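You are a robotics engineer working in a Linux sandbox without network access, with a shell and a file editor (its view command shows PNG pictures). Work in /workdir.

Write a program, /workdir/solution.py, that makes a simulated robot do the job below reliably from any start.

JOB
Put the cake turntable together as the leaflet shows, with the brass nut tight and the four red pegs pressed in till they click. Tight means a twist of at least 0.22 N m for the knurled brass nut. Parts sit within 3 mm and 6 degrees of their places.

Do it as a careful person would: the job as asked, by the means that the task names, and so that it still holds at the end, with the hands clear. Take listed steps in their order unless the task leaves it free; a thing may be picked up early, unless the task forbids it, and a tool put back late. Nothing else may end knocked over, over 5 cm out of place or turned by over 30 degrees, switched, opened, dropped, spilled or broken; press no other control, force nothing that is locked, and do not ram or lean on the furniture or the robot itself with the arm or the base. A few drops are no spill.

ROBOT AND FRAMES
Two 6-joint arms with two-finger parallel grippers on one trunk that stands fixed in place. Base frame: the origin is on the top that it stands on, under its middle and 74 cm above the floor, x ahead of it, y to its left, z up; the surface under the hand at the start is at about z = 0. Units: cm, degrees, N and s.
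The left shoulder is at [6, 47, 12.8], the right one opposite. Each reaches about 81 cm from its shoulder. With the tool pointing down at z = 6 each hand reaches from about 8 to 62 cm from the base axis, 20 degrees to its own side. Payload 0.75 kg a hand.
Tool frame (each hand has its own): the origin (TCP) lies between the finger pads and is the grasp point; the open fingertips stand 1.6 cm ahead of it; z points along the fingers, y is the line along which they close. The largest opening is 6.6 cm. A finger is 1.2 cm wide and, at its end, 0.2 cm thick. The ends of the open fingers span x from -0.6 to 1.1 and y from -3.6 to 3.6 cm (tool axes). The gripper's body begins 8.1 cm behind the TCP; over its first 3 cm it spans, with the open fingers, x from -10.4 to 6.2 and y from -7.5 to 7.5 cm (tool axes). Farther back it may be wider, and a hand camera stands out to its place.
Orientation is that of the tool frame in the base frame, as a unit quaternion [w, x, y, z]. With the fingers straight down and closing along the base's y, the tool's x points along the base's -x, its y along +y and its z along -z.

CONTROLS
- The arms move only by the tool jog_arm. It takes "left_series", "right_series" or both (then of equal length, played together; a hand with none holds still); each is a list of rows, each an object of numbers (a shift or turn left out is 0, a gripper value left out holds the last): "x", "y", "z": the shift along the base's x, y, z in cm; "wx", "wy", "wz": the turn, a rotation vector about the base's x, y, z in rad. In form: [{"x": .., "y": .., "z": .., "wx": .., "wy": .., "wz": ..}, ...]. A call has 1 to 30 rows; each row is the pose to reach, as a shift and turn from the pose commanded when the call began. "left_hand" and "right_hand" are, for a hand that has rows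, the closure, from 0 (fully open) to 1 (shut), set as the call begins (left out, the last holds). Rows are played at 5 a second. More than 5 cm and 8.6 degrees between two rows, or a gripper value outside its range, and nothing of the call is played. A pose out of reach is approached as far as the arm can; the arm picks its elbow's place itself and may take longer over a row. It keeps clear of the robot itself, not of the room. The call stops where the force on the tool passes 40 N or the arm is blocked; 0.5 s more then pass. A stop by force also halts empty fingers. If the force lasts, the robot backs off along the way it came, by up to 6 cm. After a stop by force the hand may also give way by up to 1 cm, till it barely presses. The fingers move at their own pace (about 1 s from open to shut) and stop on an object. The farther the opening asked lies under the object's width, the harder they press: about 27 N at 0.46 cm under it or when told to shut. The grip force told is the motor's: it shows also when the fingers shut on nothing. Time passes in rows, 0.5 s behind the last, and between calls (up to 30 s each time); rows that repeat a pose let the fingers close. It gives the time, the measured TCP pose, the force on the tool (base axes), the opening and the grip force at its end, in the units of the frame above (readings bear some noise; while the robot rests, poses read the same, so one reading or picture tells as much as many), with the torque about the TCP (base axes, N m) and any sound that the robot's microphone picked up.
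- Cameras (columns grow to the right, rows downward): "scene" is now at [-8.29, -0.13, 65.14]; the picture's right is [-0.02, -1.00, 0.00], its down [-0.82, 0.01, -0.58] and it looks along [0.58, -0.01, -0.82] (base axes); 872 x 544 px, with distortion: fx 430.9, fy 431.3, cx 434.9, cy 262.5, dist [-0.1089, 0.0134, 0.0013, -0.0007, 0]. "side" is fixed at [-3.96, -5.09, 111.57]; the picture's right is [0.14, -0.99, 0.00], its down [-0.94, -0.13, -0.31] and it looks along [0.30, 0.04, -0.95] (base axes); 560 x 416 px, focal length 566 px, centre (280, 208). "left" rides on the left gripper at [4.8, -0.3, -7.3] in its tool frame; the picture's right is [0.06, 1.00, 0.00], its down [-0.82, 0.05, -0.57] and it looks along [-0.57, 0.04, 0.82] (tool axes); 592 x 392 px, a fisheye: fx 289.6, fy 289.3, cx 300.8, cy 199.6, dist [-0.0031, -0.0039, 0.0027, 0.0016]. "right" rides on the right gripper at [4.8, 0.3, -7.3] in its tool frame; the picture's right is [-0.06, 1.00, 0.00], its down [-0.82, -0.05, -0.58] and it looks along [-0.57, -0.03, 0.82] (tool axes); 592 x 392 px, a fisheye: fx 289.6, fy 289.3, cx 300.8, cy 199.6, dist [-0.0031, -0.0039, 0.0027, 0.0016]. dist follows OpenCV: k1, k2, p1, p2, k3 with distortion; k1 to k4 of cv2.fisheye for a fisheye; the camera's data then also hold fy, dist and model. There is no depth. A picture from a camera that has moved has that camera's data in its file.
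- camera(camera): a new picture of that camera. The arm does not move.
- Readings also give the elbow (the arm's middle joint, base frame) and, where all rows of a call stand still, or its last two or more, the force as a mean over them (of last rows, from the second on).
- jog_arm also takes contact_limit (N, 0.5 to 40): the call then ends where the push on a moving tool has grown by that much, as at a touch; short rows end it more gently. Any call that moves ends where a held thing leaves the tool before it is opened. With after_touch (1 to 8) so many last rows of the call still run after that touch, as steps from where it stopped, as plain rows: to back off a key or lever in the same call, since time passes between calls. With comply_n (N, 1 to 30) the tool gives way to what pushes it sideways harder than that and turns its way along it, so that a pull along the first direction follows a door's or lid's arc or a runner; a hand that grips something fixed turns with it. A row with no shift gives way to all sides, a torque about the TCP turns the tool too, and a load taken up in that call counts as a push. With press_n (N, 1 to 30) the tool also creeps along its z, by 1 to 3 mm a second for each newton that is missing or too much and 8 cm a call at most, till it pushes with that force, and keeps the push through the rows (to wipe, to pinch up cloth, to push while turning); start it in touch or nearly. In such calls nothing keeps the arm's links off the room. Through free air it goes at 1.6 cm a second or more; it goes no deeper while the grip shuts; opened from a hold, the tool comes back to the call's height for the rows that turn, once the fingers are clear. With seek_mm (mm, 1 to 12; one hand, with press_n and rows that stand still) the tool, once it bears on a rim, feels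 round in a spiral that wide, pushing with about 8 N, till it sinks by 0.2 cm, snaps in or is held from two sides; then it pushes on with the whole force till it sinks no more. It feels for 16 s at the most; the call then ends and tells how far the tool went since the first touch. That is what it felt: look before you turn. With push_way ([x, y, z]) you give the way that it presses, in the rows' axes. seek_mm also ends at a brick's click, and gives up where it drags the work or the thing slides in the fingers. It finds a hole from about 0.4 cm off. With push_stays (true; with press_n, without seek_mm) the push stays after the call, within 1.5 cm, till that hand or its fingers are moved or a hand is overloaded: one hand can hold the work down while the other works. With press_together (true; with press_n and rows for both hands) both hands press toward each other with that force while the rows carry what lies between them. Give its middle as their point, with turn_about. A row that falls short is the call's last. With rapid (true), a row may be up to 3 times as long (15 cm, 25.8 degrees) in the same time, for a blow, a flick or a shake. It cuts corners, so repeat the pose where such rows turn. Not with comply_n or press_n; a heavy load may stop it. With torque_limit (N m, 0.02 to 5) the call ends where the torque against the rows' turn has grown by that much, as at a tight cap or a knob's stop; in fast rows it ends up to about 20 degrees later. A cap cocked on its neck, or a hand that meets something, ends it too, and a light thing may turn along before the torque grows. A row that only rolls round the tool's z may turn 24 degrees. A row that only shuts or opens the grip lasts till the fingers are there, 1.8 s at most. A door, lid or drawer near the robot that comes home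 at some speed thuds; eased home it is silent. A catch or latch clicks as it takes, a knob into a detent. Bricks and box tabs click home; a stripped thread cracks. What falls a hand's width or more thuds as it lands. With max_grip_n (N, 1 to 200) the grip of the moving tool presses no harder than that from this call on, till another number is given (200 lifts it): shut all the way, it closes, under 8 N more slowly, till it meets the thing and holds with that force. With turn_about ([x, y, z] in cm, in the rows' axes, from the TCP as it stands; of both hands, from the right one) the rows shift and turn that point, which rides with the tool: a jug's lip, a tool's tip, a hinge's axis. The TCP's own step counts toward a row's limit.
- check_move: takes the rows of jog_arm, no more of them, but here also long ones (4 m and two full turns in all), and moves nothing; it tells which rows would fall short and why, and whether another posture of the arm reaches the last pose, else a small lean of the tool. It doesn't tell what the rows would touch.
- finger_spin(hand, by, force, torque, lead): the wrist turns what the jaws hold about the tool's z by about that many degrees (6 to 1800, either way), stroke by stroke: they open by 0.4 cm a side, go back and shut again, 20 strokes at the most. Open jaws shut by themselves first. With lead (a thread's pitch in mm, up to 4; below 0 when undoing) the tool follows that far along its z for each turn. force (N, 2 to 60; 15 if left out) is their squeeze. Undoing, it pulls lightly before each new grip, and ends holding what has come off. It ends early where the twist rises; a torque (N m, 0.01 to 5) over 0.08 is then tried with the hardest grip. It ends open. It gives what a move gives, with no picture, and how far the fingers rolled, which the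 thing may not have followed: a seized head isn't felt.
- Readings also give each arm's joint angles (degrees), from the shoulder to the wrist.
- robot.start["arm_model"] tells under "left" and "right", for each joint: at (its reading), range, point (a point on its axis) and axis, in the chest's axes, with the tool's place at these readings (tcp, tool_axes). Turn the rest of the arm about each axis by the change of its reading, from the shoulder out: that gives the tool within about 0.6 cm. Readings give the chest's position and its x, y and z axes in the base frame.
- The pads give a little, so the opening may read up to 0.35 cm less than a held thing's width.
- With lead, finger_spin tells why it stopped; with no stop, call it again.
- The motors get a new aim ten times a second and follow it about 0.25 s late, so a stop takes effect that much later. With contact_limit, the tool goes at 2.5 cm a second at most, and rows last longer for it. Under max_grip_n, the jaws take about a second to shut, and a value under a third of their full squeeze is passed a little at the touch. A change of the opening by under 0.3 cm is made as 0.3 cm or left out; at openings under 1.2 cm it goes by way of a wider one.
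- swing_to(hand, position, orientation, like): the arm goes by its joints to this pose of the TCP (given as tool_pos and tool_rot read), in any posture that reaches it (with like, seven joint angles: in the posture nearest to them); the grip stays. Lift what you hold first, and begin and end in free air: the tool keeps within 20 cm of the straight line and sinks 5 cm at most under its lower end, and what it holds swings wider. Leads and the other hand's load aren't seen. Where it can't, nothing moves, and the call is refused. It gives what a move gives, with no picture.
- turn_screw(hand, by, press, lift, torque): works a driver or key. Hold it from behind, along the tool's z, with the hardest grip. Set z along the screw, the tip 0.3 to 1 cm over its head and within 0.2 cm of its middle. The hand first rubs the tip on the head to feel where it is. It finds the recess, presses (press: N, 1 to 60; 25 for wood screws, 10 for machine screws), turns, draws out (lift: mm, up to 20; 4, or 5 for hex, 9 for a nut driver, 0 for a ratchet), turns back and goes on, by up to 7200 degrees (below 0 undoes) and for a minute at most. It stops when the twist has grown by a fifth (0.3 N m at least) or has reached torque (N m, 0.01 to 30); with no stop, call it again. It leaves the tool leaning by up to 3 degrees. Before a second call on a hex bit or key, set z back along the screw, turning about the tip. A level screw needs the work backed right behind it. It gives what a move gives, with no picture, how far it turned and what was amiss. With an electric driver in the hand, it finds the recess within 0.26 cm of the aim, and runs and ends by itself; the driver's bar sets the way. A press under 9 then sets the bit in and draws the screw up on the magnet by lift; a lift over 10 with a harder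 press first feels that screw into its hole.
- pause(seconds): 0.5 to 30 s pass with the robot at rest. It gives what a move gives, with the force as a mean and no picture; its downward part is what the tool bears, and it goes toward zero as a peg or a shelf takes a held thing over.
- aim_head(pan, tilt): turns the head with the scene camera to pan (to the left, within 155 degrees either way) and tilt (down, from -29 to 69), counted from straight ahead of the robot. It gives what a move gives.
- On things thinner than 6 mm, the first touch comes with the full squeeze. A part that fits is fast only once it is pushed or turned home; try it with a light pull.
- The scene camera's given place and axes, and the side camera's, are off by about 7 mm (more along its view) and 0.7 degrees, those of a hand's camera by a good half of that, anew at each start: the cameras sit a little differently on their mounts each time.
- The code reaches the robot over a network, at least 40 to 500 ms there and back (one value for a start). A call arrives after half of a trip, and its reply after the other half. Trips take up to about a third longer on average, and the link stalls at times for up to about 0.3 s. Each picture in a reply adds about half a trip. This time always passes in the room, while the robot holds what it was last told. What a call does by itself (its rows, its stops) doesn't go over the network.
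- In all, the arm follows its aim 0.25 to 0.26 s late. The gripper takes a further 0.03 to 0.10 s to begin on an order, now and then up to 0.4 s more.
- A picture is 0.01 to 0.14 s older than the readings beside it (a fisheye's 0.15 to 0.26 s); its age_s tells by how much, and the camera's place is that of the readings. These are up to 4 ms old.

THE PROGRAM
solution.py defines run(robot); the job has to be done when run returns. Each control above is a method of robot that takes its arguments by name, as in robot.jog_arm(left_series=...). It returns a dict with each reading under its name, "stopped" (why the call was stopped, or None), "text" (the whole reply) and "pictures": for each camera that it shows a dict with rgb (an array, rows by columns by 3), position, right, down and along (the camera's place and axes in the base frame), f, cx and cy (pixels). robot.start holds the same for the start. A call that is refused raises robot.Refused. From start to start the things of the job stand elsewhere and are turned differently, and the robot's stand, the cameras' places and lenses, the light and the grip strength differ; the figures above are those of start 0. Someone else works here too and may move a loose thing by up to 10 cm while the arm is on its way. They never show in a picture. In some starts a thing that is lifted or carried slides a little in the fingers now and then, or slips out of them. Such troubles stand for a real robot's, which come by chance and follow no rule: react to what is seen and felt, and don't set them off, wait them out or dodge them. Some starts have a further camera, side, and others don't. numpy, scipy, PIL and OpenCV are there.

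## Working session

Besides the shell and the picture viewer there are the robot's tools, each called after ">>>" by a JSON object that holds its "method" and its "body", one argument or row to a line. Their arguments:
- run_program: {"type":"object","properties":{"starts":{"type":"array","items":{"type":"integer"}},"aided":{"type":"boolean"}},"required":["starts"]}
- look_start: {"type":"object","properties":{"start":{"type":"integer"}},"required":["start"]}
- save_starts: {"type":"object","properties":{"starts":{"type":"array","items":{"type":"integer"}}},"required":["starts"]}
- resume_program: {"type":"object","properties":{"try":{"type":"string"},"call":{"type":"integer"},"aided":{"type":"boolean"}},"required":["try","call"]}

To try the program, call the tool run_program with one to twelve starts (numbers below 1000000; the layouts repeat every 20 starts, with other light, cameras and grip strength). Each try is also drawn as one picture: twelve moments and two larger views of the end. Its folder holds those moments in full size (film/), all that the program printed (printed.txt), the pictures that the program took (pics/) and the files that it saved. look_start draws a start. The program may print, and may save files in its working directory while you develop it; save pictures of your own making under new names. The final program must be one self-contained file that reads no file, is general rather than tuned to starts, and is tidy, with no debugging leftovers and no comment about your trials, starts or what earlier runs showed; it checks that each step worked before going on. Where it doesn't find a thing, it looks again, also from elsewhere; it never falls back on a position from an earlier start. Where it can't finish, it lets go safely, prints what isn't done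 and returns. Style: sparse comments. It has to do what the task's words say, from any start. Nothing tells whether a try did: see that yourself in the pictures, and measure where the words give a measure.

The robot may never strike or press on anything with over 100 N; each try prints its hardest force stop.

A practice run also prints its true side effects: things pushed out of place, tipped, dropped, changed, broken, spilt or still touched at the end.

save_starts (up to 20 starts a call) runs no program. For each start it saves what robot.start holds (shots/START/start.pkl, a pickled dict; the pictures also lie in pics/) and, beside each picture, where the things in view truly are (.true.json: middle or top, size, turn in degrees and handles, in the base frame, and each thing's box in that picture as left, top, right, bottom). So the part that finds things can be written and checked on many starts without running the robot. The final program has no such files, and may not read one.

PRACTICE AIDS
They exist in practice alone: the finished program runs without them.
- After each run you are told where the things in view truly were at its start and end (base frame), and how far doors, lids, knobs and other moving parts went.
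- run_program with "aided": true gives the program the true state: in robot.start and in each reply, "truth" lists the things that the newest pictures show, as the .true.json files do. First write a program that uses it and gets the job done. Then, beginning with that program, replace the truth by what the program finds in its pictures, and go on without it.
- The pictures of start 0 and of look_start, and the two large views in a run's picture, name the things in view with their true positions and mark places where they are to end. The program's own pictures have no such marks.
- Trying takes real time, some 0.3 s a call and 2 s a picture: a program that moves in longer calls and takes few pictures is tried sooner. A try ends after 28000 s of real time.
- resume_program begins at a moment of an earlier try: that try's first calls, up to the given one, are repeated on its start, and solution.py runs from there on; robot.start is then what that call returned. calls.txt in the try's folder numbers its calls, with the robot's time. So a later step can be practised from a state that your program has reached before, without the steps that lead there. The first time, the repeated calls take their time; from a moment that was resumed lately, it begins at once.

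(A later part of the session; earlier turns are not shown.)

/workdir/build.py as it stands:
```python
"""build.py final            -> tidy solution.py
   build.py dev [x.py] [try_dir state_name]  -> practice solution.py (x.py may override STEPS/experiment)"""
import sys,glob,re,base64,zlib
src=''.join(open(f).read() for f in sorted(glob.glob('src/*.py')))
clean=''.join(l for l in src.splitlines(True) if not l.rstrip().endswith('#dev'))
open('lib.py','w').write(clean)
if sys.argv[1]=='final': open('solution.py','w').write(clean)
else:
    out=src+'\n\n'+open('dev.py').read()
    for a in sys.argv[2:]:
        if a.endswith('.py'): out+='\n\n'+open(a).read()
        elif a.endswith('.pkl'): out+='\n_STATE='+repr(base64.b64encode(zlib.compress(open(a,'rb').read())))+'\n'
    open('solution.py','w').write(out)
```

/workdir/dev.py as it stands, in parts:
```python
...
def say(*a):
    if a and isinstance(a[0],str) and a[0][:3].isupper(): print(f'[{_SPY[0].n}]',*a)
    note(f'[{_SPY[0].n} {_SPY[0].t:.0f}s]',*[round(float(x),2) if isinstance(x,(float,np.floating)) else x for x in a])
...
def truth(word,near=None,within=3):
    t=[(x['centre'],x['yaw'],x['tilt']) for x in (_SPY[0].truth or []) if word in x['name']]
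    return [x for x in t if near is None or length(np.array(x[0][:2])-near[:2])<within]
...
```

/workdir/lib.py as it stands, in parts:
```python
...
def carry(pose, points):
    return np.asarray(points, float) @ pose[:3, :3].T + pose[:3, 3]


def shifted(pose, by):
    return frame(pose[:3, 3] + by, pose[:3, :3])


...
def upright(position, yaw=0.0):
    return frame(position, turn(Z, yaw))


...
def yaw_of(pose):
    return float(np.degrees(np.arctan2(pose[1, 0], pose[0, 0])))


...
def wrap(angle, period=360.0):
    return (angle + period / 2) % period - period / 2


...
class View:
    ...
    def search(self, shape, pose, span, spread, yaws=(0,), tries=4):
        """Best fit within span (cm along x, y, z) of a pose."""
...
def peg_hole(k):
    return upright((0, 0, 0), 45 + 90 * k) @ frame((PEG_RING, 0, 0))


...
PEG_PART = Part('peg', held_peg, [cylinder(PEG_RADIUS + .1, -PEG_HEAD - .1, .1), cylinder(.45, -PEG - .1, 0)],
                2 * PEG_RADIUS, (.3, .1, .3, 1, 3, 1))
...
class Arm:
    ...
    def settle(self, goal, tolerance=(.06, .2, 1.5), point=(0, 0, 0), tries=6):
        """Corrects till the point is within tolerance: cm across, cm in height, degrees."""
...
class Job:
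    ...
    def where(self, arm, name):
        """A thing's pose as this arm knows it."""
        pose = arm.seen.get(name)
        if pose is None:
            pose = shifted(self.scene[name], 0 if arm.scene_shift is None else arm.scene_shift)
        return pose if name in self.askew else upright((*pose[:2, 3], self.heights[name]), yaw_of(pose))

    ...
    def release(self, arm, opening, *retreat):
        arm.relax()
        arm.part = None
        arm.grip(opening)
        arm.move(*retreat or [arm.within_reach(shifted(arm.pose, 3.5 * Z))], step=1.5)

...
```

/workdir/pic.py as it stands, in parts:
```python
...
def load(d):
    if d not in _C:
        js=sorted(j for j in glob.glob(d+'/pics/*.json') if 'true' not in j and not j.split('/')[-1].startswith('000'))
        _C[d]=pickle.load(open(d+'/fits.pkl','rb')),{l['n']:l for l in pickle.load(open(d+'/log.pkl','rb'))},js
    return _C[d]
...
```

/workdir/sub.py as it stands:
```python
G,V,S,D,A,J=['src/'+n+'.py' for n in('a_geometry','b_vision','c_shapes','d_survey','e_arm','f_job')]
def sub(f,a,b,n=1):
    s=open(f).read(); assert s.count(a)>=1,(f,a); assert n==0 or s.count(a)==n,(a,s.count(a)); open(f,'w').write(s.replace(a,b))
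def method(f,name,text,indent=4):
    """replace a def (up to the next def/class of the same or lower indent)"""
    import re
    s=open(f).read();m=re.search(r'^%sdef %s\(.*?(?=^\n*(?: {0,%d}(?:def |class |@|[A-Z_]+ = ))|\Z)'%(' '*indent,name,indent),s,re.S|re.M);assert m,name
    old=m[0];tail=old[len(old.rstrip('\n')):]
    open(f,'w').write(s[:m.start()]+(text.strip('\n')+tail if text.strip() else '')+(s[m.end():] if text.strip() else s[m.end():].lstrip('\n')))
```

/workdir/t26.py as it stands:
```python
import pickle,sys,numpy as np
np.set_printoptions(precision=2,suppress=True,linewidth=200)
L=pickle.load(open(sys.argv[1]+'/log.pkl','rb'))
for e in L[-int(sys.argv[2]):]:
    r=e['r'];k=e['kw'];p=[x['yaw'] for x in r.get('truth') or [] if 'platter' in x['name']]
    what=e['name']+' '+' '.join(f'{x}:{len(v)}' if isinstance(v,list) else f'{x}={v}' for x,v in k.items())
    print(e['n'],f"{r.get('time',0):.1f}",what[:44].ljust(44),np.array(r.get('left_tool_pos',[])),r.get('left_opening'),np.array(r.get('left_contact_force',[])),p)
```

```bash
cd /workdir && cat > /tmp/e.py <<'EOF'
from sub import *
method(J,'square_platter','''
    def square_platter(self, arm, k, point):
        """Nudges a peg between the loosened fingers till the platter stands to the base as in the leaflet."""
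        platter = self.where(arm, 'platter')
        square = platter @ upright((0, 0, 0), wrap(yaw_of(self.where(arm, 'cover')) - yaw_of(platter), 45))
        along, hole = (square @ peg_hole(k))[:3, 1], (square @ peg_hole(k))[:3, 3]
        shift, lifted = along @ (hole - carry(arm.pose, point)), shifted(arm.pose, .45 * Z)
        say('square', shift, truth('platter'), truth('base'))  #dev
        if abs(shift) > .25:
            self.release(arm, PEG_PART.width + .3, lifted)
            for share in (0, .5, 1):
                arm.settle(shifted(lifted, share * shift * along), (.15, .2, 3), tries=3)
            say('squared', along @ (hole - carry(arm.pose, point)), arm.force, arm.opening, truth('platter'))  #dev
            arm.seen['platter'] = square
''')
EOF
PYTHONPATH=. python3 /tmp/e.py; python3 build.py dev runs/042_start186/s0584_fit_peg.pkl
```

```text
(no output)
```

>>> {"method": "resume_program", "body": {
  "try": "042_start186",
  "call": 584,
  "aided": true
}}

```text
start 186: the program ran to its end; ended at 891 s after 31 calls; force stops 0; side effects: none; picture: runs/044_start186/film.png
truly, at the start (base frame, cm): turntable base middle [37.2, 3.0, 5.7], turned -90.0 degrees; roller middle [20.0, -4.0, 3.5], turned 0.0 degrees; roller middle [20.0, -8.7, 3.5], turned 0.0 degrees; roller middle [20.0, -13.4, 3.5], turned 0.0 degrees; roller middle [20.0, -18.1, 3.5], turned 0.0 degrees; roller middle [20.0, -22.8, 3.5], turned 0.0 degrees; roller middle [20.0, -27.5, 3.5], turned 0.0 degrees; roller middle [20.0, -32.2, 3.5], turned 0.0 degrees; roller middle [20.0, -36.9, 3.5], turned 0.0 degrees; roller cover middle [37.4, -27.0, 2.1], turned -80.0 degrees; steel spindle middle [19.2, 17.8, 3.7], turned -90.0 degrees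; turntable platter middle [36.4, 33.0, 2.7], turned -90.0 degrees; knurled brass nut middle [20.4, 8.5, 2.0], turned -90.0 degrees; stop peg middle [19.2, 36.2, 3.4], turned -90.0 degrees; stop peg middle [19.2, 31.6, 3.4], turned -90.0 degrees; stop peg middle [19.2, 27.0, 3.4], turned -90.0 degrees
truly, at the end (base frame, cm): turntable base middle [37.0, 3.2, 5.7], turned -91.0 degrees; roller middle [31.8, -1.9, 7.1], turned 44.0 degrees; roller middle [42.1, -2.0, 7.1], turned -46.0 degrees; roller middle [36.9, -4.1, 7.1], turned -91.0 degrees; roller cover middle [37.0, 3.3, 8.1], turned -46.0 degrees; steel spindle middle [37.0, 3.2, 9.3], turned -88.0 degrees; turntable platter middle [37.0, 3.3, 9.9], turned -93.0 degrees; stop peg middle [41.9, 7.8, 11.6], turned -83.0 degrees; stop peg middle [32.6, 8.3, 11.6], turned -92.0 degrees; stop peg middle [32.1, -1.0, 11.6], turned -92.0 degrees; stop peg middle [41.5, -1.5, 11.6], turned -82.0 degrees
The turntable is assembled.
```

```bash
cd /workdir && grep squar runs/044_start186/said.txt | cut -c1-170; python3 t26.py runs/044_start186 18
```

```text
[595 865s] square 0.98 [([37.0, 3.2, 9.9], -99.0, 0)] [([37.0, 3.2, 5.7], -91.0, 0)]
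[607 879s] squared 0.0 [  7.3 -12.4   1.3] 2.05 [([37.0, 3.4, 9.9], -93.0, 0)]
598 868.5 jog_arm left_series:1                        [40.61 -1.95 13.  ] 2.05 [ 1.6 -1.1 -0.5] [-100.0]
599 869.7 jog_arm left_series:2                        [40.5  -1.96 13.6 ] 2.05 [-5.7  7.5 -3.1] [-100.0]
600 870.8 jog_arm left_series:2                        [40.51 -2.07 12.98] 2.05 [ 6.6 -8.5  4.5] [-100.0]
601 871.9 jog_arm left_series:2                        [40.62 -2.02 13.03] 2.05 [ 6.8 -7.4  1.4] [-100.0]
602 873.0 jog_arm left_series:2                        [40.66 -1.99 13.05] 2.05 [ 5.3 -9.5 -1.1] [-99.0]
603 874.1 jog_arm left_series:2                        [40.67 -1.9  13.05] 2.05 [ 1.9 -4.1 -5.5] [-99.0]
604 875.2 jog_arm left_series:2                        [41.17 -1.74 13.43] 2.05 [ 3.6 -3.9 -2.8] [-95.0]
605 876.4 jog_arm left_series:2                        [41.36 -1.65 13.84] 2.05 [  8.3 -13.3  -0.2] [-94.0]
606 877.5 jog_arm left_series:2                        [41.24 -1.42 13.71] 2.05 [  9.1 -13.8   1.5] [-93.0]
607 878.6 jog_arm left_series:2                        [41.25 -1.42 13.67] 2.05 [  7.3 -12.4   1.3] [-93.0]
608 879.5 jog_arm left_series:1                        [41.29 -1.4  13.54] 2.05 [  6.6 -10.6   1.4] [-93.0]
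609 880.8 jog_arm left_series:2 left_hand=0.5          [41.47 -1.27 13.52] 3.27 [  5.7 -10.1   1.3] [-93.0]
610 882.5 jog_arm left_series:5                        [41.69 -1.35 17.02] 3.27 [ 0.  -1.6 -3.8] [-93.0]
611 883.7 pause seconds=0.5                            [41.7  -1.35 17.06] 3.27 [ 0.6 -0.4 -3.7] [-93.0]
612 0.0 camera camera=left                           [] None [] [-93.0]
613 885.6 jog_arm left_series:2 left_hand=0.2772727272 [41.68 -1.33 17.16] 4.75 [ 1.1 -1.2 -4.5] [-93.0]
614 890.1 jog_arm left_series:19                       [29.   46.18 24.23] 4.75 [ 6.9 -0.5  2.5] [-93.0]
615 0.0 camera camera=scene                          [] None [] [-93.0]
```

```bash
cd /workdir && ls runs | wc -l; grep -H "LOST\|left the hand\|had slid\|held thing\|thud" runs/*/said.txt | grep -v "raise\|Failed:" | sed 's/runs\///; s/\/said.txt//' | cut -c1-170 | awk -F: '{c[$1]++; if (c[$1]<=3) print}' | tail -70
```

```text
158
023_start26:[232 298s] LOST cover 4.75
025_start45:   # 211 jog_arm ['stopped in row 6 (right hand): the held thing left the tool']
025_start45:[212 359s] LOST cover 0.0
025_start49:   # 390 jog_arm ['stopped in row 2 (left hand): the held thing left the tool']
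025_start51:   # 251 jog_arm ['stopped in row 1 (left hand): the held thing left the tool']
025_start51:[252 395s] LOST nut 0.0
025_start55:   # 220 jog_arm ['stopped in row 8 (right hand): the held thing left the tool']
025_start55:[221 339s] LOST cover 0.0
027_start40:[207 296s] LOST cover 0.0
027_start40:   # 219 jog_arm ['stopped in row 6 (right hand): the held thing left the tool']
027_start40:[219 316s] TROUBLE the cover left the hand
027_start42:[219 306s] LOST cover 0.0
027_start42:[259 371s] LOST nut 0.0
027_start42:[402 619s] LOST platter 0.0
027_start43:[185 249s] LOST cover 0.0
027_start43:[256 349s] LOST nut 0.0
027_start43:[408 605s] LOST platter 0.0
027_start49:[267 432s] LOST cover 0.0
027_start49:[319 520s] LOST nut 0.0
027_start49:[436 747s] LOST platter 0.0
027_start55:[203 319s] LOST cover 0.0
027_start55:[251 398s] LOST nut 0.0
027_start55:[449 721s] LOST platter 0.0
027_start57:[194 261s] LOST cover 0.0
027_start57:   # 240 jog_arm ['heard: thud']
027_start57:[242 328s] LOST nut 0.0
029_start60:[215 293s] TROUBLE the cover had slid in the fingers
029_start60:[272 372s] TROUBLE the nut had slid in the fingers
029_start61:[232 388s] TROUBLE the cover had slid in the fingers
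029_start61:[290 490s] TROUBLE the nut had slid in the fingers
029_start62:[225 300s] TROUBLE the cover had slid in the fingers
029_start62:[270 366s] TROUBLE the nut had slid in the fingers
029_start64:[260 337s] TROUBLE the cover had slid in the fingers
029_start64:[337 447s] TROUBLE the nut had slid in the fingers
030_start100:   # 186 jog_arm ['stopped in row 6 (right hand): the held thing left the tool']
030_start100:[186 295s] TROUBLE the roller left the hand
030_start100:[187 297s] LOST roller 0.0
030_start109:[272 366s] TROUBLE the nut had slid in the fingers
030_start111:   # 243 jog_arm ['stopped in row 4 (left hand): the held thing left the tool']
030_start111:[244 316s] LOST nut 0.0
031_start116:   # 242 jog_arm ['stopped in row 6 (left hand): the held thing left the tool']
031_start116:[242 320s] TROUBLE the nut left the hand
031_start116:[243 322s] LOST nut 0.0
040_start161:   # 354 jog_arm ['stopped in row 20 (left hand): the held thing left the tool']
040_start161:[354 560s] TROUBLE the platter left the hand
040_start161:[355 562s] LOST platter 0.0
```

```bash
cd /workdir && grep -n -B12 -A22 "LOST roller" runs/030_start100/said.txt | cut -c1-170; grep -H "held thing left" runs/*/said.txt | sed 's/runs\///; s/\/said.txt//' | cut -c1-100 | wc -l;  grep -H "slid \[" runs/03[0-9]*/said.txt runs/04*/said.txt | cut -c1-130 | head -30
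```

```text
151-[178 280s] right base [37.39  2.18  7.37] rv[ 0.  -0.1  1.5] 139 0.95 [-0.   0.1 -0.  -1.4 -2.6  0.6]
152-[178 280s] sits [0.01 0.04 0.03 0.02 0.   0.1 ] 52 1.0
153-[178 280s] [([36.4, -4.9, 7.1], -88.0, 0)]
154-[178 280s] ===== fit_roller
155-[180 285s] right rack [ 25.01 -20.67   3.8 ] rv[-0.  -0.   0.6] 384 0.98 [-0.   0.1  0.  -1.2 -2.6  0.6]
156-[181 288s] miss [ 0.09 -0.    0.09  0.11 -0.25 -0.28]
157-[182 288s] right rack [ 24.99 -20.62   3.8 ] rv[ 0.  -0.   0.8] 366 0.96 [-0.   0.1  0.  -1.2 -2.5  0.6]
158-[183 291s] miss [ 0.06 -0.07 -0.07  0.04  0.1   0.11]
159-[184 291s] right rack [ 24.98 -20.59   3.77] rv[ 0.  -0.   0.8] 357 0.96 [-0.   0.1 -0.  -1.2 -2.4  0.7]
160-   # 186 jog_arm ['stopped in row 6 (right hand): the held thing left the tool']
161-[186 295s] width roller 0.0 [ 0.06 -0.    0.78] rv[ 0.  0. 90.]
162-[186 295s] TROUBLE the roller left the hand
163:[187 297s] LOST roller 0.0
164-[187 297s] ===== fit_roller
165-[189 298s] right rack [ 24.95 -20.66   3.77] rv[ 0.1 -0.   0.7] 384 0.97 [-0.   0.1 -0.1 -1.2 -2.4  0.7]
166-[190 301s] miss [ 0.21  0.01  0.49  0.39 -1.02 -0.71]
167-[191 301s] right rack [ 25.04 -20.59   3.8 ] rv[0.  0.  0.6] 366 0.97 [-0.   0.1 -0.1 -1.2 -2.4  0.8]
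168-[192 303s] miss [ 0.06  0.01 -0.04  0.14 -0.2   0.04]
169-[193 303s] right rack [ 25.03 -20.59   3.79] rv[ 0.  -0.   0.7] 359 0.97 [-0.   0.1 -0.1 -1.2 -2.4  0.8]
170-[195 307s] width roller 1.29 [-0.01 -0.    0.73] rv[ 0.  0. 90.]
171-[197 311s] held [ 0.2   0.02  0.1  -1.04 -0.   -0.28] 62 0.98 1.29
172-[197 311s] right base [37.32  2.22  7.4 ] rv[0.  0.  1.5] 103 0.92 [-0.   0.2 -0.1 -1.3 -2.3  0.8]
173-[197 311s] to go [ 0.08  0.2  -3.02]
174-[199 313s] held [ 0.2   0.02  0.11 -0.91  0.   -0.08] 63 0.95 1.29
175-[199 313s] right base [37.35  2.21  7.34] rv[-0.1  0.2  1.6] 105 0.92 [ 0.   0.2 -0.2 -1.4 -2.4  0.7]
176-[199 313s] to go [-0.05  0.01 -2.74]
177-[199 313s] settled [-0.05  0.01 -2.74]
178-[201 318s] down 0.15 [-0.05  0.   -0.15] [7.1 8.5 2.7]
179-[205 323s] right base [37.39  2.24  7.38] rv[0.1 0.  1.6] 150 0.89 [ 0.   0.1 -0.2 -1.4 -2.3  0.6]
180-[205 323s] sits [-0.05 -0.04  0.04  0.05 -0.05 -0.25] 52 0.98
181-[205 323s] [([31.1, -2.9, 7.1], 46.0, 0)]
182-[205 323s] ===== fit_cover
183-[207 329s] right cover [ 42.67 -26.97   1.68] rv[-0.1 -0.1  9.7] 178 0.93 [ 0.   0.1 -0.2 -1.2 -2.4  1.4]
184-[208 332s] miss [ 0.08  0.03  0.05  0.05 -0.08  0.1 ]
185-[209 332s] right cover [ 42.63 -26.98   1.65] rv[-0.  -0.1  9.6] 163 0.87 [ 0.   0.  -0.2 -1.1 -2.4  1.4]
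10
runs/030_start100/said.txt:[260 410s] slid [-0.26  0.08  0.38  0.26 -4.23  0.02] 88 0.6
runs/030_start101/said.txt:[264 346s] slid [ 0.   -0.03 -0.1  -2.63  1.19  0.05] 83 0.61
runs/030_start101/said.txt:[268 351s] slid [-0.04  0.05  0.   -0.41  1.86  0.02] 84 0.73
runs/030_start102/said.txt:[246 376s] slid [-0.01 -0.02 -0.03 -1.24  0.06  0.  ] 84 0.73
runs/030_start102/said.txt:[254 387s] slid [ 0.05  0.02  0.17 -0.21 -7.08  0.01] 87 0.71
runs/030_start103/said.txt:[230 332s] slid [-0.03 -0.01 -0.08 -0.83 -0.85  0.09] 83 0.78
runs/030_start103/said.txt:[236 340s] slid [-0.02  0.02 -0.1  -0.21  1.05  0.  ] 81 0.72
runs/030_start104/said.txt:[228 354s] slid [ 0.22  0.    0.01 -1.33 -0.42  0.15] 84 0.7
runs/030_start104/said.txt:[230 357s] slid [ 0.26  0.02  0.26  0.   -9.96 -0.  ] 89 0.6
runs/030_start104/said.txt:[234 362s] slid [ 0.03 -0.03  0.51 -1.5  -4.64 -0.09] 88 0.66
runs/030_start104/said.txt:[300 480s] slid [-0.02  0.02 -0.11  0.3   0.75 -0.09] 71 0.75
runs/030_start105/said.txt:[240 340s] slid [ 0.08  0.01  0.05 -0.98 -5.42  0.04] 89 0.67
runs/030_start105/said.txt:[245 347s] slid [ 0.03  0.02 -0.07 -0.44  1.68  0.02] 85 0.68
runs/030_start106/said.txt:[240 323s] slid [ 0.05 -0.01 -0.02 -0.85 -0.04  0.  ] 81 0.7
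runs/030_start106/said.txt:[242 324s] slid [ 0.05 -0.03 -0.05 -1.73  0.21  0.02] 81 0.79
runs/030_start106/said.txt:[245 329s] slid [  0.2   -0.02   0.25  -1.61 -13.01  -0.15] 90 0.66
runs/030_start107/said.txt:[271 360s] slid [ 0.1  -0.03 -0.06 -2.14  2.98  0.09] 80 0.75
runs/030_start108/said.txt:[233 379s] slid [-0.03  0.02  0.08 -0.73 -1.31 -0.01] 81 0.81
runs/030_start108/said.txt:[235 381s] slid [-0.01  0.05  0.04  0.18 -1.26  0.  ] 80 0.76
runs/030_start108/said.txt:[242 391s] slid [-0.02  0.03  0.02 -0.85  1.98  0.03] 76 0.66
runs/030_start108/said.txt:[310 529s] slid [  0.04   0.02  -0.46  -0.95 -14.79   0.13] 57 0.72
runs/030_start109/said.txt:[241 326s] slid [-0.03 -0.02 -0.12 -0.41 -2.2   0.04] 83 0.66
runs/030_start109/said.txt:[243 328s] slid [-0.04 -0.02 -0.09 -0.78 -1.55  0.08] 84 0.73
runs/030_start109/said.txt:[250 336s] slid [-0.   -0.02 -0.16 -0.94  1.89  0.03] 81 0.62
runs/030_start109/said.txt:[255 341s] slid [-0.07  0.03 -0.03  0.87 -0.94  0.01] 85 0.71
runs/030_start109/said.txt:[257 344s] slid [-0.03 -0.01 -0.12 -0.78  1.02 -0.09] 81 0.75
runs/030_start109/said.txt:[264 352s] slid [-0.27 -0.    0.07  0.74 20.26 -0.16] 75 0.69
runs/030_start109/said.txt:[287 386s] slid [ 0.01 -0.03  0.04 -1.54 -0.39 -0.02] 83 0.72
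runs/030_start109/said.txt:[306 406s] slid [-0.02 -0.02  0.08 -0.98  1.74  0.03] 80 0.68
runs/030_start109/said.txt:[308 408s] slid [-0.03 -0.01  0.07 -0.68  2.47 -0.06] 80 0.76
```

```bash
cd /workdir && cat > t27.py <<'EOF'
import pickle,sys,glob,numpy as np,re
np.set_printoptions(precision=1,suppress=True,linewidth=200)
for d in sorted(glob.glob('runs/*')):
    try: L=pickle.load(open(d+'/log.pkl','rb'))
    except Exception: continue
    grips=0
    for i,e in enumerate(L):
        if not isinstance(e,dict) or 'r' not in e: break
        k=e['kw']
        if k.get('left_hand')==1.0 or k.get('right_hand')==1.0: grips+=1; g=i
        s=e['r'].get('stopped') or ''
        if 'left the tool' in s:
            side='left' if '(left hand)' in e['r']['text'] else 'right'
            p=np.array(e['r'][side+'_tool_pos']);p0=np.array(L[g]['r'][side+'_tool_pos'])
            print(d[5:],e['n'],f"t={e['r']['time']:.0f} since grip {e['r']['time']-L[g]['r']['time']:.1f}s, calls {i-g}",side,'width',L[g]['r'][side+'_opening'],'moved',p-p0,re.search(r'row \d+',e['r']['text'])[0],'of',len(k[side+'_series']),'grip#',grips)
EOF
python3 t27.py; ls -d runs/0[2-4]*_start* | wc -l
```

```text
140Traceback (most recent call last):
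  File "/workdir/t27.py", line 9, in <module>
    k=e['kw']
      ~^^^^^^
KeyError: 'kw'
```

```bash
cd /workdir && sed -i "s/or 'r' not in e: break/or 'r' not in e or 'kw' not in e: break/" t27.py && python3 t27.py; cat x4.py x5.py x6.py | head -80
```

```text
005_start5 14 t=25 since grip 2.5s, calls 1 left width 2.77 moved [-3.6  1.1  0.2] row 6 of 9 grip# 1
005_start5 26 t=42 since grip 2.5s, calls 1 left width 2.77 moved [-3.9  1.1  0.2] row 7 of 9 grip# 2
005_start5 38 t=58 since grip 2.6s, calls 1 left width 2.77 moved [-3.5  0.8  0.2] row 6 of 9 grip# 3
008_start5 49 t=88 since grip 17.7s, calls 11 right width 2.66 moved [-4.9  0.8 -0.2] row 3 of 3 grip# 2
008_start5 50 t=89 since grip 19.0s, calls 12 right width 2.66 moved [-5.   0.7 -0.3] row 1 of 1 grip# 2
012_start5 278 t=491 since grip 13.0s, calls 2 left width 4.18 moved [1.4 3.2 0.1] row 14 of 24 grip# 2
025_start45 211 t=357 since grip 8.6s, calls 4 right width 5.13 moved [ 0.3 -0.1 11.4] row 6 of 23 grip# 10
025_start49 390 t=663 since grip 12.4s, calls 9 left width 2.66 moved [-0.7 -1.   0.1] row 2 of 2 grip# 20
025_start51 251 t=393 since grip 3.1s, calls 2 left width 4.32 moved [ 0.  -0.2  3.5] row 1 of 15 grip# 11
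025_start55 220 t=337 since grip 8.3s, calls 4 right width 5.11 moved [-0.1  1.2 11.3] row 8 of 23 grip# 10
027_start40 219 t=316 since grip 2.5s, calls 1 right width 5.12 moved [0.4 0.4 3.4] row 6 of 6 grip# 13
027_start55 465 t=761 since grip 4.9s, calls 1 left width 1.86 moved [ 0.   0.8 12. ] row 19 of 21 grip# 31
030_start100 186 t=295 since grip 2.3s, calls 1 right width 1.29 moved [0.3 0.1 3.2] row 6 of 6 grip# 9
030_start111 243 t=314 since grip 10.1s, calls 6 left width 4.51 moved [13.8 -3.6 13.1] row 4 of 17 grip# 11
031_start116 242 t=320 since grip 2.6s, calls 1 left width 4.52 moved [ 0.1 -0.2  3.5] row 6 of 6 grip# 10
040_start161 354 t=560 since grip 5.1s, calls 1 left width 1.82 moved [ 0.3  1.  12.7] row 20 of 21 grip# 17
def experiment(job):
    job.prepare();job.place_base()
_take=Job.take;_tipped=set()
def _tipping(self,arm,part,held,*lift):
    if part.name in _tipped or part.name=='roller': return _take(self,arm,part,held,*lift)
    _tipped.add(part.name);rng=np.random.default_rng(int(abs(self.robot.start['left_tool_pos'][0])*100)+len(_tipped))
    angle=rng.choice([-1,1])*rng.uniform(10,18);pose=arm.pose
    if part.name=='platter':
        goal=pose@frame(rotation=turn(Y,angle));lift=[l@frame(rotation=turn(Y,angle)) for l in lift]
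    else: goal=shifted(pose@frame(rotation=turn(Y,angle)),.12*Z)
    arm.move(goal,step=.7);arm.settle(goal,(.12,.15,2));say('INDUCED',part.name,angle)
    _take(self,arm,part,held,*lift);arm.origin=arm.origin[0],pose,arm.origin[2]
Job.take=_tipping
SLANT=0
def experiment(job):
    global SLANT
    arm=job.left;_SPY[0].n=392
    arm.take(job.robot.pause(seconds=.5));arm.part=PEG_PART;arm.held=arm.picked=np.array([[-0.5192, 0.7748, -0.3606, -0.2779], [0.8298, 0.558, 0.0043, 0.0135], [0.2045, -0.297, -0.9327, -0.9739], [0.0, 0.0, 0.0, 1.0]])
    arm.offsets=np.radians([0,.7,-1.4,-.2,-.2,-3.5]);arm.seen['platter']=np.array([[1.0, 0.0044, 0.0014, 37.7076], [-0.0044, 1.0, -0.0012, 2.492], [-0.0014, 0.0012, 1.0, 11.3111], [0.0, 0.0, 0.0, 1.0]])
    job.aim=lambda *a:(arm.pose,arm.held)
    def once(*a): del arm.sink
    arm.sink=once
    def pp(*a):
        global SLANT
        Job.press_peg(job,*a);SLANT=12;del job.aim;del job.press_peg
    job.press_peg=pp
    job.fit_peg()
```

```bash
cd /workdir && python3 build.py dev && cat > unused.py <<'EOF'
import ast,re
s=open('lib.py').read();t=ast.parse(s)
names=set()
for n in ast.walk(t):
    if isinstance(n,(ast.FunctionDef,ast.ClassDef)): names.add(n.name)
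    if isinstance(n,ast.Name) and isinstance(n.ctx,ast.Store): names.add(n.id)
    if isinstance(n,ast.Attribute) and isinstance(n.ctx,ast.Store): names.add(n.attr)
    if isinstance(n,ast.alias): names.add((n.asname or n.name).split('.')[0])
loads=[n.id for n in ast.walk(t) if isinstance(n,ast.Name) and isinstance(n.ctx,ast.Load)]+[n.attr for n in ast.walk(t) if isinstance(n,ast.Attribute) and isinstance(n.ctx,ast.Load)]
print('unused',sorted(n for n in names if n not in loads))
for f in ast.walk(t):
    if isinstance(f,ast.FunctionDef):
        st={n.id for n in ast.walk(f) if isinstance(n,ast.Name) and isinstance(n.ctx,ast.Store)}|{a.arg for a in f.args.args}
        ld={n.id for n in ast.walk(f) if isinstance(n,ast.Name) and isinstance(n.ctx,ast.Load)}
        if st-ld-{'_','self'}: print(f.name,st-ld-{'_','self'})
import builtins
glob=set(names)|set(dir(builtins))|{a.arg for f in ast.walk(t) if isinstance(f,(ast.FunctionDef,ast.Lambda)) for a in f.args.args+f.args.kwonlyargs+[x for x in (f.args.vararg,f.args.kwarg) if x]}|{h.name for h in ast.walk(t) if isinstance(h,ast.ExceptHandler)}
print('undefined',sorted({n.id for n in ast.walk(t) if isinstance(n,ast.Name)}-glob))
L=s.split('\n');print(len(L),'lines; >120:',sum(len(l)>120 for l in L),'>130:',sum(len(l)>130 for l in L),'max',max(map(len,L)))
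EOF
python3 unused.py
```

```text
unused ['_', '__init__', 'run']
start_nut {'above'}
undefined []
1865 lines; >120: 41 >130: 17 max 145
```

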